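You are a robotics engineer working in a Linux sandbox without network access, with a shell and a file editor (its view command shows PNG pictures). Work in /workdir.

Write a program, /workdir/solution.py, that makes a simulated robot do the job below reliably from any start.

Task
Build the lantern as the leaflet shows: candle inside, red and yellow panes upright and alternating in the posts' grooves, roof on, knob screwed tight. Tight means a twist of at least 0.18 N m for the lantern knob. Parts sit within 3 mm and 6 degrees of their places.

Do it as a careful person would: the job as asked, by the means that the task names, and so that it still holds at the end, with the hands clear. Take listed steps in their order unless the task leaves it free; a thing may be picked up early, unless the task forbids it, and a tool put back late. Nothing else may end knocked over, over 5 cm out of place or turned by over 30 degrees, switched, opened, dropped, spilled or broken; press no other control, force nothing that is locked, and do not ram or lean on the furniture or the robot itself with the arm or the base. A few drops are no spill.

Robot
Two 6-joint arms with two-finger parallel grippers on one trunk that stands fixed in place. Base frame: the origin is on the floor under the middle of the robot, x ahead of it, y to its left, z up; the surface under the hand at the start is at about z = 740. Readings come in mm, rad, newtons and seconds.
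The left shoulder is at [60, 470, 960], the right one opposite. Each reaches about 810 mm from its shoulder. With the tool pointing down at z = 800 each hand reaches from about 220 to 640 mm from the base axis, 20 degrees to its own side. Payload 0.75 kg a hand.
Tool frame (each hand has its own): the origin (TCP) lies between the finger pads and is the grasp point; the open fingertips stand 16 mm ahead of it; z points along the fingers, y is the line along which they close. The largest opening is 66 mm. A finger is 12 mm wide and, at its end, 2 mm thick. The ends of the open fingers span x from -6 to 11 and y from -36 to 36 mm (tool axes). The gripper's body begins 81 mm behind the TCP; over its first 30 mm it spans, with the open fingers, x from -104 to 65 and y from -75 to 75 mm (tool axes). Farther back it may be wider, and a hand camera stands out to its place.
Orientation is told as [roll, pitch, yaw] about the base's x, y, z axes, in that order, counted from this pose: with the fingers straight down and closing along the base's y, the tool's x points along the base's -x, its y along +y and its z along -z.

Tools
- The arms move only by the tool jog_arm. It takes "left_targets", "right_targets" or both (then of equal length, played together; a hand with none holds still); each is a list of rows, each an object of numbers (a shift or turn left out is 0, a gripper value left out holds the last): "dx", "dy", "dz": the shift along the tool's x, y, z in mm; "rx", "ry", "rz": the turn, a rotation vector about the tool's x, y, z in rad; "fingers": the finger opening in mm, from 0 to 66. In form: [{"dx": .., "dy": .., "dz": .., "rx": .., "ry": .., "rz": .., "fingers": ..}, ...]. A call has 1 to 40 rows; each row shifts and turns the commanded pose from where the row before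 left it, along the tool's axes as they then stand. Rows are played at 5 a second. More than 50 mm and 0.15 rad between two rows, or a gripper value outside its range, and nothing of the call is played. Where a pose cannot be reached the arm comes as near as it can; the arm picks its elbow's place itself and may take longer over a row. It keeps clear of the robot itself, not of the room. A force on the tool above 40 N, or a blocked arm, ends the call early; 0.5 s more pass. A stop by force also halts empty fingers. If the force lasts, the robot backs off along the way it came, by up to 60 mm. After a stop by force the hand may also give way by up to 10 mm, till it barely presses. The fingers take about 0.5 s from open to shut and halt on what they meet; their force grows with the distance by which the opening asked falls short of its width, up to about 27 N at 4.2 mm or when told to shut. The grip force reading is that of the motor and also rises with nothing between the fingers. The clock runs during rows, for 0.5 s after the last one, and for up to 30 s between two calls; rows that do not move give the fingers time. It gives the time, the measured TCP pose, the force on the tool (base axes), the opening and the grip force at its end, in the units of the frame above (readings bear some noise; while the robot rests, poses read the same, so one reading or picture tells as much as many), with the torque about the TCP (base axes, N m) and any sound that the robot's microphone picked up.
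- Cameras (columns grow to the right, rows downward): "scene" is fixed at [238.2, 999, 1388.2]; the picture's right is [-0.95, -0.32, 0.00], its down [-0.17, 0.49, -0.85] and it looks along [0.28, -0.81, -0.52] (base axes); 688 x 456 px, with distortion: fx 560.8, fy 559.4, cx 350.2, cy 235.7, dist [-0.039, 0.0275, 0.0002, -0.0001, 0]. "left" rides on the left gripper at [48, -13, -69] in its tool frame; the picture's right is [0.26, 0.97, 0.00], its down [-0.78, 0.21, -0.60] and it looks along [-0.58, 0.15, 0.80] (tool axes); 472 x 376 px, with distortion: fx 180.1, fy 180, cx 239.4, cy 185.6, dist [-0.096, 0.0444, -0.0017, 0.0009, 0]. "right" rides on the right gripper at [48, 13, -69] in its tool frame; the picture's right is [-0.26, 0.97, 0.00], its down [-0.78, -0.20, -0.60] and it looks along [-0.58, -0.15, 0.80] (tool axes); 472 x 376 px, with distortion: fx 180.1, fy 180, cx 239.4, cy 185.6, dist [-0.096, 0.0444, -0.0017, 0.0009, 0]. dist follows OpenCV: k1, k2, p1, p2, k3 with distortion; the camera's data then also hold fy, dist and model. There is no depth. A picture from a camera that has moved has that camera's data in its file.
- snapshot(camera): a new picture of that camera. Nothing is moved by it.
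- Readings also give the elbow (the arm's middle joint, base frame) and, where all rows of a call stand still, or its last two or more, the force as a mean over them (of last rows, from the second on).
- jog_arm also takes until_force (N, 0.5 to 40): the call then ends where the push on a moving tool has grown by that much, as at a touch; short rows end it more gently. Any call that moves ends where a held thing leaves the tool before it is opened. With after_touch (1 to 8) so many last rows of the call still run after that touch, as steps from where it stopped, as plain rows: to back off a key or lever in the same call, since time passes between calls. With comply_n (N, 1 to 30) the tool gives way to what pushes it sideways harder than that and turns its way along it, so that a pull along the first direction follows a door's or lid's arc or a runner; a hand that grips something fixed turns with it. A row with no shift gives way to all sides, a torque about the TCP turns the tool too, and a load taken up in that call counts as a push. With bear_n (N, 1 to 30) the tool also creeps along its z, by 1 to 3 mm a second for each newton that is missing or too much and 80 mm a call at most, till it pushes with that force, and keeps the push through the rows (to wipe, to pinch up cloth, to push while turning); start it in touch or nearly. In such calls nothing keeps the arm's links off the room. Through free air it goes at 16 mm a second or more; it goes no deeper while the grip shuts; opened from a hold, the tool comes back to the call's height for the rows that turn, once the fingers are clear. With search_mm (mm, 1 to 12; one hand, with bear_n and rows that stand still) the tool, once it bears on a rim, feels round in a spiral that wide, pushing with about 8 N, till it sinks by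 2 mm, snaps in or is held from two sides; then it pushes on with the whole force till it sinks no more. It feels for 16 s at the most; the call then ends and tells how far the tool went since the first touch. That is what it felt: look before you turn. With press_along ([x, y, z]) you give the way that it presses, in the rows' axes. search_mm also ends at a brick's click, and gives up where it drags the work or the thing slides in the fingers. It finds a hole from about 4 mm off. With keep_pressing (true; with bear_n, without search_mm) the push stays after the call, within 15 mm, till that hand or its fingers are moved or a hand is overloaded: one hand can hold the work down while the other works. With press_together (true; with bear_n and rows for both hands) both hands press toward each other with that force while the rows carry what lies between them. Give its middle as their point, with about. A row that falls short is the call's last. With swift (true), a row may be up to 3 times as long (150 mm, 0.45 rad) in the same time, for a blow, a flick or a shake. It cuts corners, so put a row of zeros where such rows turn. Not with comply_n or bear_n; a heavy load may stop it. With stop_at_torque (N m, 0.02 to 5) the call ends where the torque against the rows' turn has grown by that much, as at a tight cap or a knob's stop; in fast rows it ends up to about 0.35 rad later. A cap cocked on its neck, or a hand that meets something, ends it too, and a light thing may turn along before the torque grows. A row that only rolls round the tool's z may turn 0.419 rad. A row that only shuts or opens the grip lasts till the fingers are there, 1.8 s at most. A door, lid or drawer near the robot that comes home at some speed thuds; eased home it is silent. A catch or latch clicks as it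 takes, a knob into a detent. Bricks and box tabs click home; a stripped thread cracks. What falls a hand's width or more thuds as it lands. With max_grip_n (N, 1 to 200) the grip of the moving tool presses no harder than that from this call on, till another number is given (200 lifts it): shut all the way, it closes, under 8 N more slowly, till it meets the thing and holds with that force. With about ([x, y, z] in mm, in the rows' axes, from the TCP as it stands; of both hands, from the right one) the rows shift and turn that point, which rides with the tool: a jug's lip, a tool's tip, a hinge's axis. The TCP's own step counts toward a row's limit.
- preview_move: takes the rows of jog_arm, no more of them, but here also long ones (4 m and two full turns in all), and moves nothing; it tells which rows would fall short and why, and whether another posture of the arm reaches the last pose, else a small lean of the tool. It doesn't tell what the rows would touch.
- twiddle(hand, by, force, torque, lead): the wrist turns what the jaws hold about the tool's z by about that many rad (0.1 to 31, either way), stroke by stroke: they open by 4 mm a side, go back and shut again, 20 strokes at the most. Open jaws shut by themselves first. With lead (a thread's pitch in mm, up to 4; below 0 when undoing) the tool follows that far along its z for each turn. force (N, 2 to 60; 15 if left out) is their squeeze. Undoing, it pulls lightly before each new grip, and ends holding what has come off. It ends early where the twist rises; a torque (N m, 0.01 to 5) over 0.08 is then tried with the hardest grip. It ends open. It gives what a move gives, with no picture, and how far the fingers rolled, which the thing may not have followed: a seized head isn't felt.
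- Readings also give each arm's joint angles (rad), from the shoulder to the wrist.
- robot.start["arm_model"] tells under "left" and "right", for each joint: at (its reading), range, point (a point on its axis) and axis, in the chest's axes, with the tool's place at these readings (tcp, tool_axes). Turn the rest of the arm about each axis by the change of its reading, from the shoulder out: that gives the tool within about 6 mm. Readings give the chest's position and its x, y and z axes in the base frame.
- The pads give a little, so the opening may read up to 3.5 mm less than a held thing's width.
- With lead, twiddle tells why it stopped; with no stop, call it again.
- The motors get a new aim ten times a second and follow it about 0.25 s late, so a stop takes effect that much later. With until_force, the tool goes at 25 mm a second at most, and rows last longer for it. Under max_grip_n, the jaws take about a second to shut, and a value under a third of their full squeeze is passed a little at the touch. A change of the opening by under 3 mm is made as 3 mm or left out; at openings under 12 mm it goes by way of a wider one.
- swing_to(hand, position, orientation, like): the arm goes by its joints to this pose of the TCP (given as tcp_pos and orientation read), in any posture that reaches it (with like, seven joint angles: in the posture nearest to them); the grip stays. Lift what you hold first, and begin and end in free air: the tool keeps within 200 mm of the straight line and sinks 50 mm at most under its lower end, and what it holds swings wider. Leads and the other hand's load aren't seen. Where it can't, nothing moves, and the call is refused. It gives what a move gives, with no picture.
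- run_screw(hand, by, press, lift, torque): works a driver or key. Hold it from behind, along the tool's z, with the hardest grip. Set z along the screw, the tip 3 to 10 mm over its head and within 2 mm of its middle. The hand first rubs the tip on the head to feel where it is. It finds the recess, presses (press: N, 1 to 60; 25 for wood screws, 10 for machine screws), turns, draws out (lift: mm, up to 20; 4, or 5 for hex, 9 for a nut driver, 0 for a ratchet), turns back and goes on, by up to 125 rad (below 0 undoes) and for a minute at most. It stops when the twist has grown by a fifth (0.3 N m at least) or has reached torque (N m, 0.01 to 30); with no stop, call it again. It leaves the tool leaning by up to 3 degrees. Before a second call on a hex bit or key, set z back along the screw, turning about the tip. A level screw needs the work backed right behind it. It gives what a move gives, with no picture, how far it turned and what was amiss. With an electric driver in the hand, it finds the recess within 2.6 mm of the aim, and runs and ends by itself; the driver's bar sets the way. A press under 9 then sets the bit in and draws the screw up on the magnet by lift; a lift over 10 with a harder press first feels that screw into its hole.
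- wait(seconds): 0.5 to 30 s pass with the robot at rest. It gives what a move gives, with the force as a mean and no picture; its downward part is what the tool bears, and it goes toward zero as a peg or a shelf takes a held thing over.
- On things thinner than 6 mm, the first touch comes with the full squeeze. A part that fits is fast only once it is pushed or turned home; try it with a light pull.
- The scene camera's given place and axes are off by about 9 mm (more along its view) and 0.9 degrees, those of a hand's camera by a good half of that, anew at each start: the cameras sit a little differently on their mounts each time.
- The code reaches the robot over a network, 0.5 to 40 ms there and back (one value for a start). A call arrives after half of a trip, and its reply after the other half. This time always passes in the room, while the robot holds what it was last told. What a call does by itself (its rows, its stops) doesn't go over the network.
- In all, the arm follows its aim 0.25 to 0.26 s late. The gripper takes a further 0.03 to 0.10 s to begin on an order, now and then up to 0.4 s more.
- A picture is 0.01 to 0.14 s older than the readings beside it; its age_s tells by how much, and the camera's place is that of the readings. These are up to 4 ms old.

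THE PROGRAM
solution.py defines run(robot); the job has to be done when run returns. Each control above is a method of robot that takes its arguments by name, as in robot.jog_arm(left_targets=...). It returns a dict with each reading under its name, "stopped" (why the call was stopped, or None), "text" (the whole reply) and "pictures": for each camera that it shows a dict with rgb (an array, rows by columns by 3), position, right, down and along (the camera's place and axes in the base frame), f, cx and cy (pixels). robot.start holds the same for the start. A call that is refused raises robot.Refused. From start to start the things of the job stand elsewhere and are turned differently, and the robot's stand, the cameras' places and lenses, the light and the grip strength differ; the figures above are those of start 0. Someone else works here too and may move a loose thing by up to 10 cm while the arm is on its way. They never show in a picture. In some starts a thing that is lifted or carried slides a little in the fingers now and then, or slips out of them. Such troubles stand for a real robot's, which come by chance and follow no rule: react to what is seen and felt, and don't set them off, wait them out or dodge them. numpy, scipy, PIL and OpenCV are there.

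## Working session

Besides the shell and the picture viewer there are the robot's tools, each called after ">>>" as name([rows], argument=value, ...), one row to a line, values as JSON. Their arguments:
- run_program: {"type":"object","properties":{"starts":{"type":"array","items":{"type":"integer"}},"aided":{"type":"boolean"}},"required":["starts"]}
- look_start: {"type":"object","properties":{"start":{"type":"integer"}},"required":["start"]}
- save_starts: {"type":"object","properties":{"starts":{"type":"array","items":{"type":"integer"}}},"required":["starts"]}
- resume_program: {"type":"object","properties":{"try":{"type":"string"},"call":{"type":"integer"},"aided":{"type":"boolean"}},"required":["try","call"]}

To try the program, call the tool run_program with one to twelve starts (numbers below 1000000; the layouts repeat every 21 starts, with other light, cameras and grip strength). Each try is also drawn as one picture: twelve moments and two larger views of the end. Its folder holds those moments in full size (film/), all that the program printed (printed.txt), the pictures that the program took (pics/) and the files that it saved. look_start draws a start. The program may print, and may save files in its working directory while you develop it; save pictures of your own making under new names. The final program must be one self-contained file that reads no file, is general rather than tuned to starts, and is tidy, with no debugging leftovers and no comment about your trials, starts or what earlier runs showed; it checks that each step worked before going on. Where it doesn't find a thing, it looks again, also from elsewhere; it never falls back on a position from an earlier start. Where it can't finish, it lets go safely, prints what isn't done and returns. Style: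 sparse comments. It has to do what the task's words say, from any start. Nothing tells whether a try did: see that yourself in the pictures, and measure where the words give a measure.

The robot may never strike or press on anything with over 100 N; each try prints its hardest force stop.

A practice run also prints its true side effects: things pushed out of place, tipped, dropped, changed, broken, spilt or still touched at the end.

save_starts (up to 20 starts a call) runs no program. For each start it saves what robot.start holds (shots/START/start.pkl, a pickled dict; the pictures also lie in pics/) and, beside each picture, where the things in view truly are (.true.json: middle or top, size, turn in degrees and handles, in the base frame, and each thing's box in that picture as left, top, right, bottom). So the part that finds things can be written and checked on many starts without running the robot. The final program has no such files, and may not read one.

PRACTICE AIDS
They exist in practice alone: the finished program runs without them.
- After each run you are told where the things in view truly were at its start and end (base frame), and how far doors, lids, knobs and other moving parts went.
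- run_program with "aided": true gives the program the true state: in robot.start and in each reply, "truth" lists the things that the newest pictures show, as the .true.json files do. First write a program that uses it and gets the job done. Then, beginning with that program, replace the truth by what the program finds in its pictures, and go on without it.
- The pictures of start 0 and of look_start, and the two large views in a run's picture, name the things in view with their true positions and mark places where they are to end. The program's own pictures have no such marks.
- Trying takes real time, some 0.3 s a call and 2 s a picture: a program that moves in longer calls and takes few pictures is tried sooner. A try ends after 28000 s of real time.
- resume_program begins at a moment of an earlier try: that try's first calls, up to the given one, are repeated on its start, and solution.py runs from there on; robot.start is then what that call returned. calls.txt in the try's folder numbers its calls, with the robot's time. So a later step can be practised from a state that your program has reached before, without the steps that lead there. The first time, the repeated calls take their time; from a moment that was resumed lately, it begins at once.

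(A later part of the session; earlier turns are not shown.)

```bash
cd /workdir && cat src/f_cell.py src/f_finds.py
```

```text
# ---------------------------------------------------------------- the work place

ON_TABLE = np.array([1, 1, 0, 0, 0, .007])
IN_HAND, SLIDING = np.array([[.8, .15, .8, .005, .02, .01], [5, 2, 5, 2, 5, 2]])
SEATED = np.array([.2, .2, .2, .006, .006, .015])


class Cell:
    """The robot and everything on the table."""

    def __init__(self, robot):
        self.robot, self.belief = robot, Belief()
        self.left, self.right = self.arms = [Arm(robot, self.belief, name) for name in ('left', 'right')]
        self.overview = View(robot.start['pictures']['scene'])
        self.scene = Camera(self.belief, 'scene', None, self.overview.told, [7, 7, 12, .014, .014, .014])
        self.bodies, self.span, self.tried, self.alarms, self.mishaps = [], None, [], [], Counter()
        self.base, self.roof = self.body('base', BASE), self.body('roof', ROOF)
        self.candle, self.knob = self.body('candle', CANDLE), self.body('knob', KNOB)
        self.post_rack, self.pane_rack = self.body('post rack', POST_RACK), self.body('pane rack', PANE_RACK)
        self.posts = [self.body(f'post {k}', POST) for k in range(6)]
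        self.panes = [self.body(f'pane {k}', PANES[ANY]) for k in range(6)]
        for post, (x, y) in zip(self.posts, grid((25, -25), (-55, 0, 55))):
            post.put(self.post_rack, tf((x, y, 22)), [.2, .2, 0, .005, .005, .02])
        for pane, (y, x) in zip(self.panes, grid((-32, 32), (-93, 0, 93))):
            pane.put(self.pane_rack, tf((x, y, 8), rx(.052)), [.4, .3, 0, .012, .002, .005])

    def body(self, name, shape):
        self.bodies.append(Body(self.belief, name, shape))
        return self.bodies[-1]

    def placed(self):
        return [b for b in self.bodies if b.root().seat is not None]

    def scene_without(self, body):
        return [(b.shape, b.pose()) for b in self.placed() if body not in (b, b.root())]

    def other(self, arm):
        return self.right if arm is self.left else self.left

    def held(self, arm):
        return next((b for b in self.bodies if b.holder is arm), None)

    def bulk(self, body, frame):
        """The points of a thing and of what it bears, in a frame."""
        return np.vstack([np.zeros((0, 3))] + [apply(inv(frame) @ b.pose(), b.shape.points)
                                               for b in self.placed() if body in (b, b.root())])

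    @contextmanager
    def supposing(self, places):
        """Lets things be elsewhere for a while: places maps each to its (holder, seat)."""
        before = {body: (body.holder, body.seat) for body in places}
        try:
            for body, (holder, seat) in places.items():
                body.holder, body.seat = holder, seat @ inv(body.local()) @ body.seat
            yield
        finally:
            for body, (holder, seat) in before.items():
                body.holder, body.seat = holder, seat

    def reach(self, arm, xy):
        return norm(np.asarray(xy)[..., :2] - arm.shoulder[:2])

    def wall(self):
        """Behind the parts stand the leaflet and the stores."""
        return self.span[1, 0] + 60

    def within_bounds(self, X):
        """Which points are over the part of the table that is in use."""
        low, high = self.span + [[-50, -150], [90, 200]]
        return ((X[..., :2] > low) & (X[..., :2] < high)).all(-1)

    def over_table(self, eye, X):
        """Which points have the table behind them as seen from an eye."""
        rays = X - eye
        return self.within_bounds(X + rays * (TABLE_Z - X[..., 2:]) / np.minimum(rays[..., 2:], -1e-3))

    def brink(self, X):
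        """From 0 to 1, how easily a thing that is held at these points would fall past the table's front edge."""
        return np.clip((self.span[0, 0] + 80 - X[..., 0]) / 110, 0, 1)

    def floor_gaps(self, points, ignore):
        """How far points on the table are from the things that stand on it."""
        gaps = np.full(points.shape[:-1], 500.0)
        for body in self.placed():
            if body.holder is None and body not in ignore:
                sides = ConvexHull(apply(body.pose(), body.shape.corners)[:, :2]).equations
                gaps = np.minimum(gaps, (points @ sides[:, :2].T + sides[:, 2]).max(-1))
        return gaps

    def picture(self, camera):
        view = View(self.robot.snapshot(camera=camera.name)['pictures'][camera.name])
        view.camera, view.reading, view.T = camera, camera.arm and camera.arm.reply, camera.pose()
        return view

    def mask_hands(self, view):
        for arm in self.arms:
            if arm is view.camera.arm:
                view.hide([(FINGERS[side], arm.pose() @ tf((0, side * arm.opening / 2, 0))) for side in (1, -1)])
            else:
                view.hide_balls(arm.balls(arm.q, arm.pose(), arm.opening))

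    def find_fingers(self, arm, view):
        for side, tip in arm.tips.items():
            tip.put(arm, tf((0, side * arm.opening / 2, 0)), [0, .1, 0, 0, 0, 0])
        absorb(self.belief, view, arm.camera, arm.tips.values(), [])

    def take_in(self, view, bodies=None):
        """Learns from a picture, which may be an earlier one."""
        arm = view.camera.arm
        now = arm and arm.reply
        for body in self.bodies:
            body.fit, body.points = 0.0, 0
        if view.reading is not now:
            arm.read(view.reading)
        absorb(self.belief, view, view.camera, self.placed() if bodies is None else bodies, self.placed())
        if view.reading is not now:
            arm.read(now)
        return view

    def look(self, arm, bodies=None, fingers=False):
        view = self.picture(arm.camera)
        if fingers:
            self.find_fingers(arm, view)
        self.mask_hands(view)
        self.belief.loosen(arm.name + ' zeros', [3e-4] * 6)
        return self.take_in(view, bodies)

    def look_around(self, bodies=None):
        view = self.picture(self.scene)
        self.mask_hands(view)
        return self.take_in(view, bodies)

    def doubt(self, body, scale=1.0):
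        """Allows for the thing having shifted since it was last seen."""
        root = body.root()
        if root.holder is None:
            root.loosen(ON_TABLE * scale, tf(root.middle()))
        else:
            sigma = IN_HAND * np.minimum(scale, SLIDING)
            if root in self.posts:
                # Its flat faces keep it from twisting in the fingers.
                sigma[3:] *= 1 - root.local()[:3, 2] ** 2
            root.loosen(sigma, root.holder.pose() @ tf(PINCH))

    def showing(self, root):
        """How well, and at how many points, a thing and all that it bears fit the last picture."""
        family = [b for b in self.placed() if root in (b, b.root())]
        points = sum(b.points for b in family)
        return sum(b.fit * b.points for b in family) / max(points, 1), points

    def bears_out(self, view, body, least):
        view.T = view.camera.pose()
        outline = Outline(view, body.shape, body.pose(), self.scene_without(body))
        if len(outline) < 15:
            return False
        outline.match(view, 1.5)
        print('    bears', view.camera.name, len(outline), round(outline.fit(view, body.pose()), 2))  #dev
        return outline.fit(view, body.pose()) > least

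    def sight(self, arm, *bodies, scale=1.0, without=None, aside=False):
        """Measures things in a new picture, and aside in one of the scene camera too.

        It allows for a small shift or, if that fits clearly better, for a larger one."""
        views = [self.look_around([]), self.look(arm, [])] if aside else [self.look(arm, [])]
        belief, x, P, tries = self.belief, self.belief.x, self.belief.P, []
        for wider in (scale, 5):
            belief.x, belief.P, fits = x.copy(), P.copy(), []
            for body in bodies:
                self.doubt(body, wider)
            for view in views:
                self.take_in(view, [b for b in self.placed() if b is not without])
                fits += [(fit, min(points, 40)) for fit, points in (self.showing(b.root()) for b in bodies) if points >= 10]
            fits, weights = zip(*fits or [(1, 1)])
            worth = np.average(fits, weights=weights) - .12 * len(tries)
            tries.append((worth, belief.x, belief.P, {b: (b.fit, b.points) for b in self.bodies}))
            print('    sight', [b.name for b in bodies], wider, np.round(fits, 2)) if len(tries) > 1 or worth < .75 or aside else None  #dev
            if worth > .75:
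                break
        _, belief.x, belief.P, fits = max(tries, key=first)
        for body in self.bodies:
            body.fit, body.points = fits[body]
        for body in [*(b.root() for b in bodies), *bodies]:
            fit, points = self.showing(body)
            least = .55 if body.holder is None and body in (self.candle, self.knob) and body.middle()[2] < TABLE_Z + 50 else .3
            if fit < least and points >= 25 and body.root().holder is None:
                raise Lost(body)
        return views

    def watch(self, latest):
        """Checks in the scene camera that nothing has been moved, and that the latest pane has not spread the posts."""
        x, P = self.belief.x.copy(), self.belief.P.copy()
        things = [b for b in self.bodies if b.holder is None]
        for body in things:
            self.doubt(body, 2)
        self.look_around([b for b in self.placed() if b not in self.panes])
        self.belief.x, self.belief.P = x, P
        print('    watch', ' '.join(f'{b.name[:6]}:{self.showing(b)[0]:.2f}/{self.showing(b)[1]}' for b in things), [f'{b.name}:{b.fit:.2f}/{b.points}' for b in self.bodies if b.points >= 10 and b.fit < .5])  #dev
        for body in things:
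            fit, points = self.showing(body)
            if fit < .55 and points >= 25 and all(norm(body.middle() - place) > 12 for place in self.alarms):
                self.alarms.append(body.middle())
                raise Lost(body)
        if latest in self.panes and latest.holder is self.base and any(p.fit < .35 and p.points >= 20 for p in self.posts):
            raise Lost(latest)

    def wedged(self, pane, views):
        """Whether, by all looks so far, a pane pushes one of its posts aside, as it does when it has missed the groove."""
        x, P = self.belief.x.copy(), self.belief.P.copy()
        posts = sorted(self.posts, key=lambda post: norm(post.middle() - pane.middle()))[:2]
        for post in posts:
            post.loosen([0, 0, 0, .035, .035, .05], post.pose())
        for view in views:
            self.take_in(view, [b for b in self.placed() if b not in self.panes])
        leans = [POST_TOP * post.pose()[:2, 2] @ unit((post.middle() - pane.middle())[:2]) for post in posts if post.seen()]
        print('    lean', np.round(leans, 1))  #dev
        self.belief.x, self.belief.P = x, P
        pane.leans += sorted(leans)[-1:]
        return np.median(pane.leans or [0]) > 4.2

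    def in_seat(self, body, seat):
        *aside, height = (body.local() - seat)[:3, 3]
        height *= .2 if height < 0 else .4 if body is self.knob else 1
        return norm([*aside, height]) < (2.6 if body is self.roof else 4)

    def park(self, arm):
        T = leaning((330, arm.side * 520, 1050), 0, 0)
        if norm(arm.pose()[:3, 3] - T[:3, 3]) > 40:
            self.go(arm, T, make_way=False)

    def stand_back(self):
        """Parks the empty hands; one may have to wait for the other."""
        for arm in (self.left, self.right, self.left):
            with suppress(*SETBACKS, self.robot.Refused):
                if self.held(arm) is None:
                    self.park(arm)

    def go(self, arm, T, opening=None, level=False, make_way=True):
        load, arm.laden = self.bulk(self.held(arm), arm.pose()), self.base.holder is arm
        route, goal = Route(Space(self, arm), max(opening or 0, arm.opening), load, level), arm.joints_for(T)
        way = route.find(arm.q, goal, 40 if make_way else 300) if route.room(goal) > 0 or not make_way else None
        if way is not None:
            return self.moved(arm, arm.follow(route.pace(way), opening))
        if not make_way:
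            raise Trouble(f'the {arm.name} arm finds no free way')
        if self.held(self.other(arm)) is None:
            self.park(self.other(arm))
        self.go(arm, T, opening, level, False)

    def move(self, arm, *poses, step=15, learn=.3):
        arm.laden = self.base.holder is arm
        self.moved(arm, arm.move(poses, step, learn=learn))

    def moved(self, arm, stopped):
        body = self.held(arm)
        if body and not body.grasp.hold.fits(arm.opening):
            raise Lost(body)
        if stopped:
            raise Trouble(f'the {arm.name} arm was stopped: {stopped}')
# ---------------------------------------------------------------- finding what has fallen

VOXEL = 5.0
PROBES = grid((-1, 0, 1), (-1, 0, 1), np.linspace(-1, 1, 7))
# The characters on the panes, row by row from the top.
PRINTS = {
    RED: '4442122222124 3475368888995 2466335544553 6888746556752 3335535201552 0024214555652 2366423444552 '
         '5787665454574 6765354243374 2344145465574 1255254354474 3366367777784 4454354322354',
    YELLOW: '3344433863345 3268767866788 3235435743455 3226556544455 2355346433345 2475664335765 2101663224751 '
            '2246863444686 3596652222666 3330574444741 3321673333851 4322796777962 4333542222542'}
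# A pane that lies flat mirrors the lamps and looks pale.
TINTS = {RED: [(1, .48, .42)], YELLOW: [(1.1, .97, .76), (1, .6, .5)], WOOD: [WOOD], GOLD: [GOLD]}


def hints(view, colour, scene, X):
    """For points in the room: 1 if the picture shows the colour there, -1 if it does not, 0 if it cannot tell."""
    depth, due = view.render(scene)
    like, akin = (np.max([likeness(image, tint) for tint in TINTS[colour]], 0) for image in (view.img, due))
    if colour == WOOD:
        like = np.maximum(like * (view.img.max(-1) < .8), np.clip((.5 - view.img.max(-1)) / .12, 0, 1))
    like = cv2.morphologyEx(like.astype(np.float32), cv2.MORPH_CLOSE, np.ones((5, 5)))
    akin = cv2.dilate(np.nan_to_num(akin, nan=1).astype(np.float32), np.ones((5, 5))) > .12
    uv, vote = view.project(X), np.where(akin, np.minimum(2 * like - 1, 0), 2 * like - 1)
    value, front = sample(np.dstack([vote, cv2.erode(depth, np.ones((5, 5)))]), uv).T
    return value * view.sees(uv) * (apply(inv(view.T), X)[:, 2] < front + 8)


def consensus(views, colour, scene, X):
    votes = np.array([hints(view, colour, scene, X) for view in views])
    return votes.sum(0) / (np.abs(votes).sum(0) + 1)


def carve(views, shape, scene, centre, size, allowed):
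    """The (score, pose) at which a slender shape, leaning any way, best fills the space that shows its colour."""
    axes = [np.arange(a - size, a + size, VOXEL) for a in centre[:2]] + [TABLE_Z + np.arange(-VOXEL, 170, VOXEL) + 2]
    X = grid(*axes)
    value = np.where((X[:, 2] > TABLE_Z) & allowed(X), consensus(views, shape.solids[0].colour, scene, X), -1)
    volume, half = value.reshape([len(a) for a in axes]), shape.corners.max(0) - shape.middle
    inner, outer = PROBES * np.maximum(half - 4, 0), PROBES[np.abs(PROBES).max(1) == 1] * (half + 12)
    rng, seeds = np.random.default_rng(0), X[value > .3]
    if not len(seeds):
        return 0.0, None

    def filled(points):
        cells = (np.einsum('nij,kj->ink', R.as_matrix(), points) + (P - X[0]).T[..., None]) / VOXEL
        return map_coordinates(volume, cells, order=1, cval=-1).mean(1)

    P, R = rng.choice(seeds, 30000), Rotation.random(30000, rng)
    for spread in 14 * .72 ** np.arange(10):
        score = filled(inner) - np.maximum(filled(outer) + .4, 0) - (P[:, 2] - TABLE_Z) / 1000
        best = np.argsort(-score)[:100].repeat(30)
        found = score[best[0]], tf(P[best[0]], R[best[0]].as_matrix()) @ tf(-shape.middle)
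        noise = rng.normal(0, spread, (len(best), 6)) * rng.random((len(best), 1))
        P, R = P[best] + noise[:, :3], Rotation.from_rotvec(noise[:, 3:] / 40) * R[best]
    return found


def end_over_end(shape):
    return tf(shape.middle) @ turn(ry(np.pi)) @ tf(-shape.middle)


def uprightness(views, pane):
    """Above 0 if the print on a pane stands the right way up."""
    colour, T, total = pane.shape.solids[0].colour, pane.pose(), 0.0
    due = cv2.resize(np.array([list(row) for row in PRINTS[colour].split()], np.float32), (26, 26))
    for view in views:
        ray = apply(inv(T), view.T[:3, 3]) - pane.shape.middle
        side = -np.sign(ray[1])
        X = grid(np.linspace(14, -14, 32), (-1.5 * side,), side * np.linspace(-14, 14, 32))[:, ::-1] + pane.shape.middle
        uv = view.project(apply(T, X))
        if view.sees(uv).all():
            green = sample(view.img, uv)[:, 1].reshape(32, 32) * (1 if colour == RED else -1)
            ink = green - cv2.GaussianBlur(green, (0, 0), 2.5)
            match = [cv2.matchTemplate(ink, d, cv2.TM_CCOEFF_NORMED).max() for d in (due, cv2.flip(due, -1))]
            total += (match[0] - match[1]) * (ray[1] / (ray @ ray)) ** 2
            print('    print', np.round(match, 2), round(abs(ray[1]) / (ray @ ray) * view.f[0], 2))  #dev
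    return total


def gold_faces(views, post):
    """How gold each of a post's six faces looks, less a half; 0 for those that are not seen."""
    T, total, weights = post.pose(), np.zeros(6), np.zeros(6)
    for view in views:
        eye = view.T[:3, 3]
        for k, face in enumerate(T @ turns(6)):
            X = apply(face, grid((9,), (0,), np.arange(14, 100, 6)))
            uv = view.project(X)
            weight = np.maximum(unit(eye - X) @ face[:3, 0] - .3, 0) * view.sees(uv) * np.minimum(view.f[0] / norm(eye - X), 1)
            total[k] += weight @ (likeness(sample(view.img, uv), GOLD) - .5)
            weights[k] += weight.sum()
    return total / (weights + 2)


class Rescue(Lookout):
    def pin_fallen(self, views, body, poses):
        """Fits a fallen part's edges, from each pose in which it may lie, and keeps the best."""
        belief, x, P, tries = self.belief, self.belief.x, self.belief.P, []
        for pose in poses:
            belief.x, belief.P, fits = x.copy(), P.copy(), []
            body.put(None, pose)
            body.loosen([3, 3, 5, .05, .05, .1], pose @ tf(body.shape.middle))
            for view in views:
                self.take_in(view, [body])
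                fits.append((body.fit, body.points + 1e-6))
            tries.append((np.average(np.array(fits)[:, 0], weights=np.array(fits)[:, 1]), belief.x, belief.P, pose))
        print('    pinned', body.name, np.round([t[0] for t in tries], 2))  #dev
        fit, belief.x, belief.P, body.seat = max(tries, key=first)
        body.seat = lift(max(TABLE_Z - apply(body.pose(), body.shape.corners)[:, 2].min(), 0)) @ body.seat
        return fit > .5

    def find_fallen(self, body):
        """Looks for a post or a pane below where it slipped, then farther and farther around."""
        drop, shunned, self.tried = np.r_[body.middle()[:2], TABLE_Z], [(0, 0, 0)], []
        self.stand_back()
        views = [self.look_around([])]
        ways = np.vstack([turns(12)[:6], end_over_end(POST) @ turns(12)[:6]]) if body in self.posts else turns(1)

        def allowed(X):
            return self.within_bounds(X) & (cdist(X, shunned).min(1) > 30)

        def shows(centre, size):
            score, T = carve(views, body.shape, self.scene_without(body), centre, size, allowed)
            print('    carve', body.name, round(score, 2), T is not None and apply(T, body.shape.middle).round())  #dev
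            if score > .15:
                body.put(None, T)
            return score > .15

        for shift, size in [((0, 0), 120), ((0, 0), 180), ((0, 0), 240), *product(ring(190, 6), [160])]:
            place = drop + [*shift, 0]
            views += [self.glance(place, body) for _ in range(2 if len(views) > 1 else 3)]
            if shows(place, size):
                close = [self.glance(body.middle(), body, close=True) for _ in range(3)]
                views += close
                if shows(body.middle(), 110) and self.pin_fallen(close, body, body.pose() @ ways):
                    if body in self.panes and uprightness(close, body) < 0:
                        body.put(None, body.pose() @ end_over_end(body.shape), SEATED * 3)
                    body.missing = False
                    return
                shunned.append(body.middle())
        body.put(None, tf(drop))
        raise Trouble(f'the {body.name} cannot be found')

    def find_knob_on(self, thing):
        knob, scene, self.tried = self.knob, self.scene_without(self.knob), []
        eye, rays = thing.middle() + 3000 * UP, grid(*[np.arange(-140, 141, 4)] * 2, (-3000,))
        X = eye + rays * np.minimum(cast(scene, eye, rays)[0], 2)[:, None] + 13 * UP
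        on_top = X[:, 2] > TABLE_Z
        views = [self.glance(np.median(X[on_top], 0), knob) for _ in range(4)]
        heat = cv2.blur(np.where(on_top, consensus(views, GOLD, scene, X), 0).reshape(71, 71), (5, 5))
        print('    perch', thing.name, heat.max().round(2), X[heat.argmax()].round())  #dev
        if heat.max() < .25:
            return False
        middle, *beside = X[heat.argmax() - [0, 71, 1]]
        normal = unit(np.cross(*beside - middle))
        ground = tf(middle, mat(np.cross(UP, normal) * (normal[2] > .8))) @ lift(-13)
        knob.put(None, ground)
        self.tried = []
        views = [self.glance(middle, knob, points=self.foresight(knob)) for _ in range(3)]
        self.pin_fallen(views, knob, ground @ (SIGNS[KNOB][0][-1] + AFTER_A_FALL[KNOB][0][-1]))
        knob.missing = False
        return True
```

```bash
cd /workdir && cat src/b_shapes.py src/d_arm.py; ls; ls tries | tail -20
```

```text
# ---------------------------------------------------------------- the parts

# Colours are relative to the white of the table; ANY stands for one that cannot be foreseen.
WOOD, GOLD, RED, PINE = (.5, .26, .22), (.82, .6, .15), (.8, .16, .1), (.9, .73, .5)
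YELLOW, STEEL = (1.05, .85, .42), (.7, .68, .65)
BLACK, GREY, ANY = (.05, .03, .03), (.2, .19, .18), (np.nan,) * 3

DECK, ROD_TOP, POST_RING = 29.0, 200.0, 72.0
TENON, POST_TOP = 14.0, 112.0
PANE_WIDTH, PANE_HEIGHT = 62.0, 108.0
CANDLE_HEIGHT, ROOF_HEIGHT = 70.0, 56.0


def lathe(colour, *profile, sides=16, lid=None):
    return [Solid(ring(r0, sides), z0, z1, colour, top=ring(r1, sides), smooth=True, lid=lid)
            for (r0, z0), (r1, z1) in zip(profile, profile[1:])]


BASE = Shape(
    Solid(ring(100, 6), 0, 5.9, GOLD), Solid(ring(92.9, 6), 5.9, DECK, WOOD),
    *lathe(STEEL, (3, DECK), (3, ROD_TOP), sides=12),
    *[Solid(rect(11.7, 7.6, POST_RING), DECK - 1, DECK + .02, BLACK, at=turn(rz(a))) for a in circle(6)])
ROOF = Shape(
    Solid(ring(104, 6), 9, 12, RED), Solid(ring(104, 6), 12, 38, RED, top=ring(17, 6)),
    *lathe(ANY, (17, 33), (17, ROOF_HEIGHT), sides=24, lid=GOLD),
    *[Solid(rect(14, 5, 105), 3, 16, GOLD, at=turn(rz(a)), mute=True) for a in circle(6)])
POST_RACK = Shape(Solid(rect(100.2, 170), 0, 22.3, PINE))
PANE_RACK = Shape(Solid(rect(270.2, 110), 0, 20.3, PINE))
POST = Shape(*[Solid(section, 0, POST_TOP, WOOD) for section in (
    [(9, -5.2), (9, 5.2), (0, 10.4), (0, -10.4)], [(0, 10.4), (-2.8, 8.8), (0, 4)], [(0, -4), (-2.8, -8.8), (0, -10.4)],
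    [(-3.7, -2.5), (-3.7, 2.5), (-6.2, 6.8), (-9, 5.2), (-9, -5.2), (-6.2, -6.8)],
    [(0, -4.6), (0, 4.6), (-3.8, 2.5), (-3.8, -2.5)])],
    Solid(rect(11, 7), 2 - TENON, 0, WOOD), Solid(rect(7.5, 3.5), -TENON, 2 - TENON, WOOD, top=rect(11, 7)))
PANES = {colour: Shape(Solid(rect(PANE_WIDTH, 3), 0, PANE_HEIGHT, colour)) for colour in (RED, YELLOW, ANY)}
CANDLE, LYING_CANDLE = [Shape(
    *lathe(GOLD, (16.8, 0), (16.8, 15.2)), *lathe(side, (16.2, 15.2), (16.2, CANDLE_HEIGHT), lid=lid),
    *lathe(GREY, (3.7, CANDLE_HEIGHT - 1), (3.7, CANDLE_HEIGHT + .02), sides=12))
    for side, lid in (((1.13, 1.06, .95), (1.15, 1.12, 1.08)), ((1.3, 1.24, 1.15), (.85, .78, .68)))]
KNOB = Shape(*lathe(GOLD, (13.8, 0), (13.8, 18.2), (6.4, 25.5), (7.8, 32), (.6, 40.4)),
             *lathe(BLACK, (3.6, -.02), (3.6, 1), sides=12))
STAND = Shape(Solid(rect(400, 1400, -6), 0, 843, ANY),
              *[Solid(rect(260, 220, 45, y), 843, 895, ANY) for y in (470, -470)])


def finger_section(side, x0, x1, y0, y1):
    return rect(x1 - x0, y1 - y0, (x0 + x1) / 2, side * (y0 + y1) / 2)


FINGERTIPS = {side: Shape(
    Solid(finger_section(side, -12, 14.4, 3, 14.8), -14, 16, GREY, top=finger_section(side, -1.4, 8.5, .1, 1.6)),
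    Solid(finger_section(side, -14, 16, 2, 17), -20, -13, ANY, mute=True)) for side in (1, -1)}
FINGERS = {side: Shape(
    Solid(finger_section(side, -26, 26, 5, 31), -48, 16, ANY, top=finger_section(side, -1.4, 8.5, 0, 1.6)),
    Solid(finger_section(side, -26, 31, 4, 29), -62, -44, ANY, top=finger_section(side, -26, 27, 4, 31)),
    Solid(finger_section(side, -26, 38, -2, 24), -85, -60, ANY)) for side in (1, -1)}
# ---------------------------------------------------------------- the arms

UPPER_ARM, FOREARM, HAND = np.array([59.55, 0, 300.0]), 300.0, 199.7
FRICTION = np.array([3.3, 11, 7, 1.5, 1.5, 5]) * 1e-3
LADEN_FRICTION, LADEN_SAG = np.array([[1, 1.6, 1.7, 1, 1, 1], [1, 2.1, 1.9, 4.5, 3.5, 1]])
JITTER = np.array([1.2, 1.5, 1.8, 2.5, 2.5, 2.5]) * 1e-3
LOW = np.array([-3.0, -1.7, .3, -3.0, .1, -2.95])
HIGH = np.array([3.0, 1.205, 2.9, 3.0, 2.14, 2.95])
PINCH, TIP = np.array([[3.5, 0, 10], [3.5, 0, 16]])


def within_limits(q):
    return ((q > LOW) & (q < HIGH)).all()


def balls(lo, hi, r):
    """Rows of x, y, z and radius that fill a box."""
    counts = np.ceil((np.subtract(hi, lo) - 2 * r) / (1.4 * r) - .01).astype(int) + 1
    X = grid(*[np.linspace(a + r, b - r, n) if n > 1 else [(a + b) / 2] for a, b, n in zip(lo, hi, counts)])
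    return np.c_[X, np.full(len(X), r)]


def finger_balls(z):
    x0, x1, y0, y1 = (np.interp(z, (-85, -48, -14, 16), v) for v in (
        (-26, -26, -12, -1.4), (36, 26, 14.4, 8.5), (0, 5, 3, 0), (26, 31, 14.8, 2.4)))
    r = (y1 - y0) / 2
    return [(x, y0 + r, z, r) for x in np.linspace(x0 + r, x1 - r, 3)]


FINGER_BALLS = np.vstack([finger_balls(z) for z in (14.5, 9, 2, -7, -18, -31, -46, -66)])
HAND_BALLS = np.vstack([
    balls((-31, -78, -103), (38, 78, -78), 12.5), balls((-36, -30, -205), (33, 30, -100), 30),
    balls((-109, -27, -138), (-50, 27, -78), 14), balls((34, -26, -90), (68, 26, -59), 12), (0, 0, -HAND, 48)])


def hand_balls(opening):
    finger = FINGER_BALLS + [0, opening / 2, 0, 0]
    return np.vstack([finger, finger * [1, -1, 1, 1], HAND_BALLS])


class Camera:
    """A camera on a hand or in the room, with the unknown error of its mount."""

    def __init__(self, belief, name, arm, told, sigma):
        self.belief, self.name, self.arm, self.mount = belief, name, arm, told
        belief.reset(name + ' camera', sigma)

    def pose(self):
        d = self.belief[self.name + ' camera']
        T = self.mount @ tf(d[:3], mat(d[3:]))
        return T if self.arm is None else self.arm.pose() @ T

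    def names(self):
        return [self.name + ' camera'] + ([] if self.arm is None else self.arm.names())


class Arm:
    """One arm. Joint vectors are readings; poses are true ones, as far as the belief knows them."""

    def __init__(self, robot, belief, name):
        self.robot, self.belief, self.name = robot, belief, name
        self.side = 1 if name == 'left' else -1
        self.signs = np.array([-self.side, 1, 1, -self.side, 1, -self.side])
        model, chest = robot.start['arm_model'][name], robot.start['chest position']
        self.shoulder = np.round(np.add(model['point'][1], chest))
        belief.reset(name + ' zeros', [.02, .012, .012, .06, .05, .06])
        belief.reset(name + ' stand', [9, 7, 4, .004, .004])
        self.command, self.lag, self.way, self.laden = None, np.zeros((2, 6)), np.zeros(6), False
        self.read(robot.start)
        told = View(robot.start['pictures'][name]).told
        self.camera = Camera(belief, name, self, inv(self.chain(self.q)) @ told, [4, 4, 8, .008, .008, .008])
        self.tips = {side: Body(belief, f'{name} finger {side}', FINGERTIPS[side]) for side in (1, -1)}

    def chain(self, q):
        upper = rz(q[0]) @ ry(q[1])
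        fore = upper @ ry(q[2])
        R = fore @ rz(q[3]) @ ry(q[4]) @ rz(q[5])
        return tf(self.shoulder + upper @ UPPER_ARM + fore[:, 2] * FOREARM + R[:, 2] * HAND, R)

    def unchain(self, T):
        """The joint angles for a tool pose, or a stack of them, with the elbow up; NaN out of reach."""
        x, y, z = (T[..., :3, 3] - T[..., :3, 2] * HAND - self.shoulder).T
        upper, crook = norm(UPPER_ARM), np.arctan2(UPPER_ARM[0], UPPER_ARM[2])
        cos = (x * x + y * y + z * z - upper ** 2 - FOREARM ** 2) / (2 * upper * FOREARM)
        bend, pan = np.arccos(np.where(np.abs(cos) > 1, np.nan, cos)), np.arctan2(y, x)
        slant = np.arctan2(np.hypot(x, y), z) + np.arctan2(upper * np.sin(bend), FOREARM + upper * np.cos(bend))
        X, Y, Z = T[..., 0, :3].T, T[..., 1, :3].T, T[..., 2, :3].T
        X, Y = X * np.cos(pan) + Y * np.sin(pan), Y * np.cos(pan) - X * np.sin(pan)
        X, Z = X * np.cos(slant) - Z * np.sin(slant), Z * np.cos(slant) + X * np.sin(slant)
        return np.array([pan, slant - bend - crook, bend + crook, np.arctan2(Y[2], X[2]),
                         np.arctan2(np.hypot(X[2], Y[2]), Z[2]), np.arctan2(Z[1], -Z[0])]).T

    def stand(self):
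        d = self.belief[self.name + ' stand']
        return tf(self.shoulder + d[:3], rx(d[3]) @ ry(d[4])) @ tf(-self.shoulder)

    def pose_at(self, q):
        return self.stand() @ self.chain(q + self.belief[self.name + ' zeros'] + self.belief[self.name + ' jitter'])

    def pose(self):
        return self.pose_at(self.q)

    def names(self):
        return [self.name + part for part in (' zeros', ' stand', ' jitter')]

    def solve(self, T):
        """The readings at which the tool truly has the pose T."""
        return self.unchain(inv(self.stand()) @ T) - self.belief[self.name + ' zeros'] - self.belief[self.name + ' jitter']

    def joints_for(self, T):
        q = self.solve(T)
        if not within_limits(q):
            raise Trouble(f'the {self.name} arm cannot reach a pose')
        return q

    def balls(self, q, T, opening, load=()):
        """The arm as balls in the room, with the points of a load given in the tool's frame."""
        B = np.vstack([hand_balls(opening), np.c_[np.reshape(load, (-1, 3)), np.zeros(len(load))]])
        elbow = self.shoulder + rz(q[0]) @ ry(q[1]) @ UPPER_ARM
        links = np.vstack([np.linspace(self.shoulder, elbow, 6), np.linspace(elbow, apply(T, (0, 0, -HAND)), 8)[1:-1]])
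        return np.vstack([np.c_[apply(T, B[:, :3]), B[:, 3]], np.c_[links, np.full(len(links), 45)]])

    def read(self, reply):
        q = np.array(reply[self.name + '_joint angles'], float)[[0, 1, 3, 4, 5, 6]] * self.signs
        roll, pitch, yaw = reply[self.name + '_orientation']
        other = self.unchain(tf(reply[self.name + '_tcp_pos'], rz(yaw) @ ry(pitch) @ rx(roll) @ DOWN))
        self.q = (q + other) / 2 if np.abs(other - q).max() < .008 else q
        self.opening = reply[self.name + '_grip_width']
        self.reply = reply
        self.belief.reset(self.name + ' jitter', JITTER)

    def sag(self, q):
        """How far each joint's aim has to lead for the arm's own weight and, when laden, that of the base."""
        upper, fore = np.sin(q[1] + .2), np.sin(q[1] + q[2])
        forearm = rz(q[0]) @ ry(q[1] + q[2])
        load = np.cross(self.chain(q)[:3, 2], -UP)
        pitch, roll, wrist = load @ forearm[:, 1], load @ forearm[:, 2], load @ (forearm @ rz(q[3]))[:, 1]
        own = -1e-3 * np.array([0, 14 * upper + 8 * fore + 3 * pitch, 13 * fore + 2 * pitch, 6 * roll, 6 * wrist, 0])
        return own * (LADEN_SAG if self.laden else 1)

    def overreach(self, T):
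        """By how many mm the hand, at a tool pose or a stack of them, is too far out to lift the base with ease."""
        weight = T[..., :2, 3] - .6 * HAND * T[..., :2, 2]
        return np.maximum(norm(weight - self.shoulder[:2]) + (915 - T[..., 2, 3]) / 8 - 540, 0)

    def aim_for(self, q, way):
        lag = np.where(way > 0, self.lag[0], np.where(way < 0, self.lag[1], self.lag.mean(0)))
        return q + self.sag(q) + way * FRICTION * (LADEN_FRICTION if self.laden else 1) + lag

    def take_over(self):
        """At the start and after a stop, gives the arm an aim that is known, close to where it stands."""
        if self.command is not None:
            return
        self.command = self.q + self.sag(self.q)
        T = self.chain(self.command)
        like = np.insert(self.command * self.signs, 2, 0)
        with suppress(self.robot.Refused):
            self.read(self.robot.swing_to(
                hand=self.name, position=T[:3, 3].tolist(), like=like.tolist(),
                orientation=Rotation.from_matrix(T[:3, :3] @ DOWN).as_euler('xyz').tolist()))

    def send(self, aims, fingers=None, **options):
        """Plays a list of joint aims. Returns why it was stopped, if it was."""
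        self.take_over()
        rows, last = [], self.command
        for aim in aims:
            A, B = self.chain(last), self.chain(aim)
            d = twist(A, B)
            count = int(max(norm(d[:3]) / 46, norm(d[3:]) / .14)) + 1
            for k in range(count):
                step = inv(self.chain(last + (aim - last) * k / count)) @ self.chain(last + (aim - last) * (k + 1) / count)
                rows.append(dict(zip(('dx', 'dy', 'dz', 'rx', 'ry', 'rz'), np.r_[step[:3, 3], rv(step[:3, :3])].tolist())))
            last = aim
        if fingers is not None:
            rows[0]['fingers'] = float(fingers)
        self.command = last
        return self.play(rows, **options)

    def play(self, rows, **options):
        for k in range(0, len(rows), 40):
            reply = self.robot.jog_arm(**{self.name + '_targets': rows[k:k + 40]}, **options)
            self.read(reply)
            if reply['stopped'] or 'out of reach' in reply['text']:
                self.command = None
                return reply['stopped'] or 'out of reach'
        if 'bear_n' in options:
            self.command = None
        return None

    def roll(self, angle, step, **options):
        """Turns the hand about its own axis and nothing else."""
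        self.take_over()
        count = int(abs(angle) / step) + 1
        self.command = self.command + [0, 0, 0, 0, 0, angle]
        self.way[5] = np.sign(angle)
        return self.play([{'rz': float(angle / count)}] * count, **options)

    def follow(self, path, fingers=None, learn=.3, **options):
        """Goes through a list of joint vectors, one a row, leading each joint by its friction."""
        aims, last, way = [], self.q, np.zeros(6)
        for k, q in enumerate(path):
            ahead = path[min(k + 1, len(path) - 1)] - last
            moving = np.abs(ahead) > 1.2e-3
            way = np.where(moving, np.sign(ahead), way)
            last = np.where(moving, q, last)
            aims.append(self.aim_for(q, way))
        start, self.way = self.q, way
        stopped = self.send(aims, fingers, **options)
        if learn and not stopped:
            miss = np.clip(path[-1] - self.q, -.01, .01) * (np.abs(self.q - start) > 3e-3)
            self.lag += learn * miss * np.array([way > 0, way < 0])
        return stopped

    def move(self, poses, step=30, **options):
        """Goes straight from pose to pose, slowing down at the last."""
        line = [self.pose()]
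        for T in poses:
            start, d = line[-1], twist(line[-1], T)
            count = int(max(norm(d[:3]) / step, norm(d[3:]) / .13)) + 1
            line += [between(start, T, (k + 1) / count) for k in range(count)]
        line[-1:] = [between(*line[-2:], share) for share in (.7, .92, 1)]
        path = [*np.clip(self.solve(np.array(line[1:-1])), LOW, HIGH), self.joints_for(line[-1])]
        if not np.abs(np.diff([self.q, *path], axis=0)).max() < .6:
            raise Trouble(f'the wrist of the {self.name} arm would flip')
        return self.follow(path, **options)

    def settle(self, T, point=(0, 0, 0), within=1.0, tries=9, height=2.0):
        """Nudges the tool until its point lies within so many mm, sideways, of where the pose T has it."""
        self.take_over()
        goal = self.joints_for(T)
        for attempt in range(tries):
            miss = apply(self.pose_at(goal), point) - apply(self.pose(), point)
            gap, slant = goal - self.q, norm(twist(self.pose(), self.pose_at(goal))[3:])
            if max(norm(miss[:2]) / within, abs(miss[2]) / height, slant / .015) < max(attempt / 3, 1):
                return True
            way = np.sign(gap) * (np.abs(gap) > np.array([1, 2, 2.5, 1.5, 2, 5]) * 1e-3)
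            aim = np.where(way == 0, self.command,
                           np.where(way == self.way, self.command + .8 * gap, self.aim_for(goal - .2 * gap, way)))
            self.way = np.where(way == 0, self.way, way)
            if self.send([aim]):
                break
        return False

    def grip(self, opening):
        self.take_over()
        return self.send([self.command] * 3, opening)

    def push(self):
        return self.reply[self.name + '_wrist_force'][2]

    def torque(self):
        return self.reply[self.name + '_moment'][2]
__pycache__
dev
pics
runs
shots
solution.py
src
start0
tmpls: cannot access 'tries': No such file or directory
```

```bash
cd /workdir && cat src/f_find.py; ls runs | tail -30; cat dev/ed.py dev/resume.py dev/scen.py
```

```text
# ---------------------------------------------------------------- finding things on the table

CELL = 4.0
MAP_X, MAP_Y = np.arange(230, 900, CELL), np.arange(-760, 860, CELL)
MAP = grid(MAP_X, MAP_Y).reshape(len(MAP_X), -1, 2)
OUTLOOKS = ((400, 430, 1070, 0, .1), (380, 170, 1060, 0, 0), (490, 140, 1040, -.5, .3), (460, 330, 1040, -1.4, 0),
            (570, 300, 1030, -2.7, -.5), (440, 230, 1030, 1.1, 0))
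GLANCES = np.array([leaning((0, 0, 0), heading, tilt) @ tf((15, side * distance, -distance)) for heading, tilt, side, distance
                    in grid(circle(12), (0, -.35, .35, -.7, .7, -1, 1), (0, -.45, .45), (70, 120, 190, 250, 330))])


def lying(shape, droop=0.0):
    T = turn(ry(np.pi / 2 + droop)) @ tf(-shape.middle)
    return lift(-apply(T, shape.corners)[:, 2].min()) @ T


def spun(yaws, T=np.eye(4)):
    return [turn(rz(yaw)) @ T for yaw in yaws]


# For each shape: a colour that gives it away, and the ways in which it then rests on the table.
FACING = np.linspace(-1.3, 1.3, 17)
SIGNS = {
    BASE: [(WOOD, spun(circle(6) / 6))],
    ROOF: [(RED, spun(circle(6) / 6))],
    POST_RACK: [(PINE, spun(np.pi + FACING))],
    PANE_RACK: [(PINE, spun(FACING - np.pi / 2))],
    CANDLE: [(GOLD, spun([0])), (GREY, spun([0]))],
    KNOB: [(GOLD, spun([0]) + spun(circle(16), lying(KNOB)))],
}
AFTER_A_FALL = {
    CANDLE: [(LYING_CANDLE, GOLD, spun(circle(20), lying(CANDLE)))],
    KNOB: [(KNOB, GOLD, spun(circle(16), lying(KNOB, .34)))],
}
SURROUNDINGS = Shape(*lathe(ANY, (34, -12), (34, 12)))


def chroma(rgb):
    rgb = np.asarray(rgb, np.float32)
    return (rgb - rgb.mean(-1, keepdims=True)) / (rgb.sum(-1, keepdims=True) + .1)


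def likeness(rgb, colour):
    if colour == GREY:
        around = cv2.morphologyEx(rgb, cv2.MORPH_CLOSE, np.ones((9, 9)))
        dots = np.clip(((around - rgb).min(-1) - .04) / .15, 0, 1) * np.clip((around.min(-1) - .85) / .15, 0, 1)
        return cv2.dilate(dots, np.ones((3, 3)))
    seen, due = chroma(rgb), chroma(colour)
    along = seen @ unit(due).astype(np.float32)
    return np.clip((along / norm(due) - .4) / .35, 0, 1) * np.clip((along / (norm(seen) + 1e-6) - .9) / .06, 0, 1)


def covered(view, scene, margin=5):
    mask = np.zeros(view.free.shape, np.uint8)
    for shape, T in scene:
        for solid in shape.solids:
            uv = view.project(apply(T, solid.corners))
            if np.abs(uv).max() < 2000:
                cv2.fillConvexPoly(mask, cv2.convexHull(np.round(uv).astype(np.int32)), 1)
    return cv2.dilate(mask, np.ones((margin, margin))) > 0


def colour_map(views, colour, height, scene):
    """How much each cell of the table, at a height over it, shows a colour that the scene does not explain."""
    X = np.dstack([MAP, np.full(MAP.shape[:2], TABLE_Z + height)])
    total = np.zeros((*MAP.shape[:2], 2))
    for view in views:
        free = view.free & ~covered(view, scene)
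        uv = view.project(X)
        weight = view.sees(uv) * np.minimum(500 / norm(X - view.T[:3, 3]), 1.3) ** 2
        total += sample(np.dstack([likeness(view.img, colour) * free, free]).astype(np.float32), uv) * weight[..., None]
    return (total[..., 0] / np.maximum(total[..., 1], .5)).astype(np.float32)


def stencil(points):
    """A filter for the colour map that answers to a patch of this outline with none of its colour around."""
    size = int(norm(points).max() / CELL) + 6
    inside = np.zeros((2 * size + 1,) * 2, np.uint8)
    cv2.fillConvexPoly(inside, cv2.convexHull(np.round(points[:, ::-1] / CELL + size).astype(np.int32)), 1)
    rim = cv2.dilate(inside, np.ones((11, 11))) - cv2.dilate(inside, np.ones((3, 3)))
    return (inside / inside.sum() - rim / rim.sum()).astype(np.float32)


def gold_share(views, T, scene):
    """How much of the gold around it a knob at T would account for."""
    own, total = 0, 1e-6
    for view in views:
        around = covered(view, [(SURROUNDINGS, tf(apply(T, (0, 0, 14))))]) & view.free & ~covered(view, scene)
        gold = likeness(view.img, GOLD) * around
        own, total = own + gold[covered(view, [(KNOB, T)], 3)].sum(), total + gold.sum()
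    return own / total


def guesses(views, shape, colour, rests, scene, allowed):
    """Yields (strength, rough poses) for each place at which the colour hints at the shape."""
    corners = np.vstack([solid.corners for solid in shape.solids if solid.colour == colour])
    patches = [apply(rest, corners) for rest in rests]
    colours = colour_map(views, colour, patches[0][:, 2].mean(), scene)
    heat = np.array([cv2.filter2D(colours, -1, stencil(patch[:, :2] - patch[:, :2].mean(0)), borderType=cv2.BORDER_CONSTANT)
                     for patch in patches]) * allowed
    least = max(.25 * heat.max(), .15) if shape.radius > 80 else .04
    for _ in range(3 if shape.radius > 80 else 24 if colour == GREY else 8):
        best, i, j = np.unravel_index(heat.argmax(), heat.shape)
        here = heat[:, i, j].copy()
        if here[best] < least:
            return
        yield here[best], [tf((*(MAP[i, j] - patches[k][:, :2].mean(0)), TABLE_Z)) @ rests[k]
                           for k in np.argsort(-here)[:3 if shape.radius > 80 else 24] if here[k] > .6 * here[best]]
        heat[:, norm(MAP - MAP[i, j]) < max(.4 * shape.radius, 24)] = 0


def align(views, group, T, scene, shift, spin, lean):
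    """Slides and turns some (shape, seat) on the table from T to where their edges show best: (score, pose)."""
    pivot, members = apply(T, group[0][0].middle), [(shape, T @ seat) for shape, seat in group]
    fits = [(group[0][0].radius / 4, 0.0, np.zeros(6))]
    for view in views:
        outlines = [(Outline(view, *member, [m for m in members if m is not member] + scene), member[1]) for member in members]
        parts = [(view, outline, twist_slopes(view, M, outline.X, pivot)) for outline, M in outlines if len(outline) > 3]
        if parts:
            spread = np.diag([shift, shift, 150 * lean, lean, lean, spin]) ** 2
            fits.append((sum(len(outline) for _, outline, _ in parts), *search(parts, spread, .4 if lean else .15)))
    points, scores, _ = zip(*fits)
    d = max(fits, key=lambda fit: fit[0] * fit[1])[2]
    return np.average(scores, weights=points), tf(pivot + [*d[:2], 0], rz(d[5])) @ tf(-pivot) @ T


class Lookout(Cell):
    def spot(self, views, body, near=None, radius=150, shunned=(), lean=0.0):
        """The (score, pose) at which a thing, with all that it bears, shows best on the table."""
        scene, found = self.scene_without(body), [(0.0, None, body.shape)]
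        for view in views:
            self.take_in(view, [])
        allowed = np.minimum(*(norm(MAP - arm.shoulder[:2]) for arm in self.arms)) < 830
        allowed &= self.floor_gaps(MAP, [body]) > 0
        if self.span is not None:
            allowed &= self.within_bounds(MAP)
        for place in shunned:
            allowed &= norm(MAP - place[:2]) > 25
        if near is not None:
            allowed &= norm(MAP - near[:2]) < radius
        usual = CANDLE if body is self.candle else body.shape
        for shape, colour, rests in [(usual, *sign) for sign in SIGNS[usual]] + AFTER_A_FALL.get(usual, []) * body.tumbled:
            group = [(shape, np.eye(4))] + [(b.shape, b.local()) for b in self.bodies if b.holder is body]
            for strength, poses in guesses(views, shape, colour, rests, scene, allowed):
                X = apply(poses[0], shape.points)
                best = sorted(views, key=lambda v: -v.sees(v.project(X)).mean() * v.f[0] / norm(X[0] - v.T[:3, 3]))[:3]
                tries = sorted((align(best, group, T, scene, 5 + shape.radius / 20, .12, lean) for T in poses), key=first)
                for _, T in tries[-3 if shape is KNOB else -2:]:
                    score, T = align(best, group, T, scene, 3.5, .06, lean)
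                    score *= gold_share(best, T, scene) ** 3 if shape is KNOB and score > .3 else 1
                    score *= self.floor_gaps(apply(T, shape.middle)[:2], [body]) > 0
                    found.append((score * (1 if body is self.candle else min(strength / .5, 1) ** .5), T, shape))
        print('    spot', body.name, ' '.join(f'{s:.2f}@{T[:2, 3].round()}' for s, T, _ in sorted(found[1:], key=first)[::-1][:3])) if not lean else None  #dev
        score, T, body.shape = max(found, key=first)
        if body is self.base and len(group) > 1 and score:
            score, T = max((align(views[-1:], group, T @ spin, scene, 2, .02, 0) for spin in turns(6)), key=first)
        return score, T

    def pin(self, view, body, T, shift):
        """Takes T for the place of a thing if the picture bears it out."""
        body.put(None, T)
        body.loosen([shift, shift, 0, 0, 0, .08], tf(body.middle()))
        self.take_in(view, [b for b in self.placed() if b is body or b.holder is body is not self.pane_rack])
        fit, points = self.showing(body)
        body.missing = fit < .5 or points < 12
        return not body.missing

    def foresight(self, body):
        """A function that tells how many edge points of a part an open hand would see from a pose, against known colours."""
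        (x0, y0), (x1, y1) = self.span + [[-25, -150], [90, 200]]
        table = Solid(rect(x1 - x0, y1 - y0, (x0 + x1) / 2, (y0 + y1) / 2), TABLE_Z - 2, TABLE_Z - 1, (1, 1, 1))
        scene = self.scene_without(body) + [(Shape(table, Solid(rect(1e5, 1e5), 0, 1, ANY)), np.eye(4))]
        views = {arm: View(self.robot.start['pictures'][arm.name]) for arm in self.arms}
        for arm, view in views.items():
            view.T = arm.camera.mount
            view.hide([(FINGERS[side], tf((0, side * 30, 0))) for side in (1, -1)])

        def points(arm, T):
            views[arm].T = T @ arm.camera.mount
            return len(Outline(views[arm], body.shape, body.pose(), scene))

        return points

    def glance(self, point, body=None, close=False, points=None):
        """Looks at a point from a place where nothing is in the way; each call for it takes another one."""
        options = []
        for arm in self.arms:
            poses = tf(point) @ GLANCES
            postures = arm.solve(poses)
            costs = (strain(postures) + norm(GLANCES[:, :3, 3]) / (25 if close else 100) + np.abs(postures - arm.q).max(1) / 3
                     + 3 * (self.held(arm) is not None) + np.where(poses[:, 2, 3] > TABLE_Z + (50 if close else 220), 0, np.inf))
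            for place in self.tried:
                costs += 3 * (norm((poses @ arm.camera.mount)[:, :3, 3] - place) < 90)
            options += [(costs[k], arm, poses[k], postures[k]) for k in np.flatnonzero(costs < np.inf)]
        spaces, best = {arm: Space(self, arm, alone=True) for arm in self.arms}, (np.inf,)
        targets = point + grid(*[(-15, 15)] * 2, (0,))
        for cost, arm, T, q in sorted(options, key=first):
            if cost >= best[0]:
                break
            held, move = self.held(arm), T @ inv(arm.pose())
            if spaces[arm].gaps(arm.balls(q, T, arm.opening if held else 60, self.bulk(held, arm.pose()))).min() > 16:
                scene = [(b.shape, move @ b.pose() if b.root() is held else b.pose())
                         for b in self.placed() if body not in (b, b.root())]
                eye = apply(move, arm.camera.pose()[:3, 3])
                cost += 6 * (cast(scene, eye, targets - eye)[0] < .97).mean()
                if points and cost < best[0]:
                    cost += max(60 - points(arm, T), 0) / 7
                best = min(best, (cost, arm, T), key=first)
        if best[0] == np.inf:
            return self.look_around()
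        _, arm, T = best
        self.tried.append((T @ arm.camera.mount)[:3, 3])
        if self.held(self.other(arm)) is None:
            with suppress(Trouble):
                self.park(self.other(arm))
        self.go(arm, T, None if self.held(arm) else 60, level=self.held(arm) in (self.base, self.roof))
        return self.look(arm, [b for b in self.placed() if body not in (b, b.root())])

    def confirm(self, body):
        """Looks for a part at its seat from other places. If it is there but askew, it counts as loose again."""
        holder, seat, askew, self.tried = body.holder, body.seat, [], body.seen_from
        for _ in range(5):
            view = self.glance(apply(body.pose(), body.shape.middle * 1.6), body, points=self.foresight(body))
            wedged = body in self.panes and holder is self.base and self.wedged(body, [view])
            body.put(holder, seat, SEATED * 6 + [0, 1, 3, 0, 0, 0])
            self.doubt(body)
            self.take_in(view)
            print('    confirm', body.name, f'{body.fit:.2f}/{body.points}', self.belief[body.name][:3].round(1))  #dev
            if body.seen(.55, 20) and self.in_seat(body, seat) and not wedged:
                body.put(holder, seat, SEATED * (1 if holder is self.base else 2))
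                body.missing, body.seen_from = False, []
                return True
            askew += [body.pose()] if body.seen(.75, 30) or wedged else []
            if len(askew) > 1:
                body.put(None, askew[-1], SEATED * 5)
                body.missing = False
                return True
        return False

    def find(self, body, views=()):
        """Looks for a thing on the table, from more and more places, and checks each find from close by."""
        near = None if body.seat is None else body.middle()
        places = grid((380, 520, 660), np.arange(-540, 700, 200), (TABLE_Z,))
        if near is not None:
            near[2] = TABLE_Z
            places = [near, near, *sorted(places, key=lambda place: norm(place - near))[:8]]
        views, shunned, self.tried = list(views), [], []
        for place in [None] * 3 * bool(views) + list(places):
            if place is not None:
                views.append(self.glance(place, body))
            score, T = self.spot(views, body, shunned=shunned)
            if score > .4:
                middle = apply(T, body.shape.middle)
                body.put(None, T)
                tried, self.tried = self.tried, []
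                views.append(self.glance(middle, body, close=body.tumbled and body.shape.radius < 80))
                self.tried += tried
                score, T = self.spot(views[-1:], body, middle, 50)
                if score > .45 and self.pin(views[-1], body, T, 3):
                    return
                shunned.append(middle)
        raise Trouble(f'the {body.name} cannot be found')

    def redness(self, pane, views):
        X, seen = apply(pane.pose(), grid((-22, 0, 22), (0,), (30, 50, 75, 95))), []
        others = [(p.shape, p.pose()) for p in self.panes if p is not pane]
        for view in views:
            eye, uv = view.T[:3, 3], view.project(X)
            clear = view.sees(uv) & (cast(others, eye, X - eye)[0] > 1) & (np.abs(unit(X - eye) @ pane.pose()[:3, 1]) > .3)
            rgb = sample(view.img, uv)[clear]
            seen += list(1 - rgb[:, 1] / np.maximum(rgb[:, 0], .05))
        return np.median(seen) if len(seen) > 4 else .44

    def tell_colours(self, views):
        """The three reddest panes are the red ones."""
        for _ in range(6):
            levels = np.array([self.redness(pane, views) for pane in self.panes])
            print('    redness', levels.round(2))  #dev
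            if (levels > .5).sum() == 3 or (levels < .38).sum() == 3:
                break
            views.append(self.glance(self.pane_rack.middle() + 60 * UP))
        for rank, k in enumerate(np.argsort(levels)):
            self.panes[k].shape = PANES[YELLOW if rank < 3 else RED]

    def outlooks(self):
        views = []
        for arm in self.arms:
            self.park(self.other(arm))
            for x, y, z, heading, tilt in OUTLOOKS:
                self.go(arm, leaning((x, arm.side * y, z), arm.side * heading, tilt), 36)
                views.append(self.look(arm, [], fingers=True))
        self.park(self.right)
        return views + [self.look_around([])]

    def survey(self):
        """Finds all things, and with them the errors of the arms and cameras."""
        views, large = self.outlooks(), [self.base, self.post_rack, self.roof, self.pane_rack]
        for body in large:
            finds = sorted(((*self.spot([view], body, lean=.03), view) for view in views[:-1]), key=first)[::-1]
            if not any(self.pin(view, body, T, 30) for score, T, view in finds[:3] if score > .3):
                body.seat = None
        counts = dict.fromkeys(large, 0)
        for view in sorted(views, key=lambda view: -len(view.outlines)):
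            self.take_in(view, [b for b in self.placed() if b not in self.panes])
            for body in large:
                counts[body] += body.seen(.5, 30)
        print('    counts', list(counts.values()))  #dev
        for body in large:
            if counts[body] < 2:
                body.seat = None
        for body in [*large, self.knob, self.candle]:
            if body.seat is None:
                self.find(body, views)
        self.tell_colours(views)
        X = np.vstack([apply(b.pose(), b.shape.corners) for b in self.bodies])[:, :2]
        self.span = np.array([X.min(0), X.max(0)])
061_start156
062_start107
062_start108
062_start117
062_start132
062_start136
062_start139
063_start200
063_start201
063_start202
063_start203
063_start204
063_start205
064_start200
064_start201
064_start202
064_start203
064_start204
064_start205
065_start203
066_start204
067_start204
068_start204
069_start204
070_start206
070_start207
070_start208
070_start209
070_start210
070_start211
def sub(f,a,b):
    f='/workdir/src/'+f.removesuffix('.py')+'.py' if '/' not in f else f
    s=open(f).read(); assert s.count(a)==1,(f,s.count(a),a); open(f,'w').write(s.replace(a,b))
import os; os.environ['OMP_NUM_THREADS']=os.environ['OPENBLAS_NUM_THREADS']='1'
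import sys,shutil; sys.path.insert(0,'/workdir/dev')
from dbg import *
CKS={203:'064_start203/ck/r487.pkl',204:'064_start204/ck/c485.pkl'}
def run(robot):
    CK=CKS[int(os.getcwd().split('start')[-1].split('_')[0])]
    rec=Rec(robot); hook(rec,True); dumps(rec); out=sys.stdout; sys.stdout=open('out.txt','w',buffering=1); Arm.laden=False
    c=undump('/workdir/runs/'+CK,rec)[0]; un=Job.undone; ins=Job.insert; done=[]
    rec.start=pickle.load(open('/workdir/runs/'+CK.split('/')[0]+'/log.pkl','rb'))[0][2]; c.overview=View(rec.start['pictures']['scene'])
    def insert(c,*a): ins(c,*a); done.append(1)
    Job.insert=insert
    Job.undone=lambda s: un(s) if not done and rec.n<200 else []
    try:
        if '/r' in CK:
            with suppress(Trouble): c.recover()
        c.build()
    except Exception as e:
        import traceback; print('EXC',traceback.format_exc())
    finally: rec.save(); sys.stdout=out
SCEN={}
```

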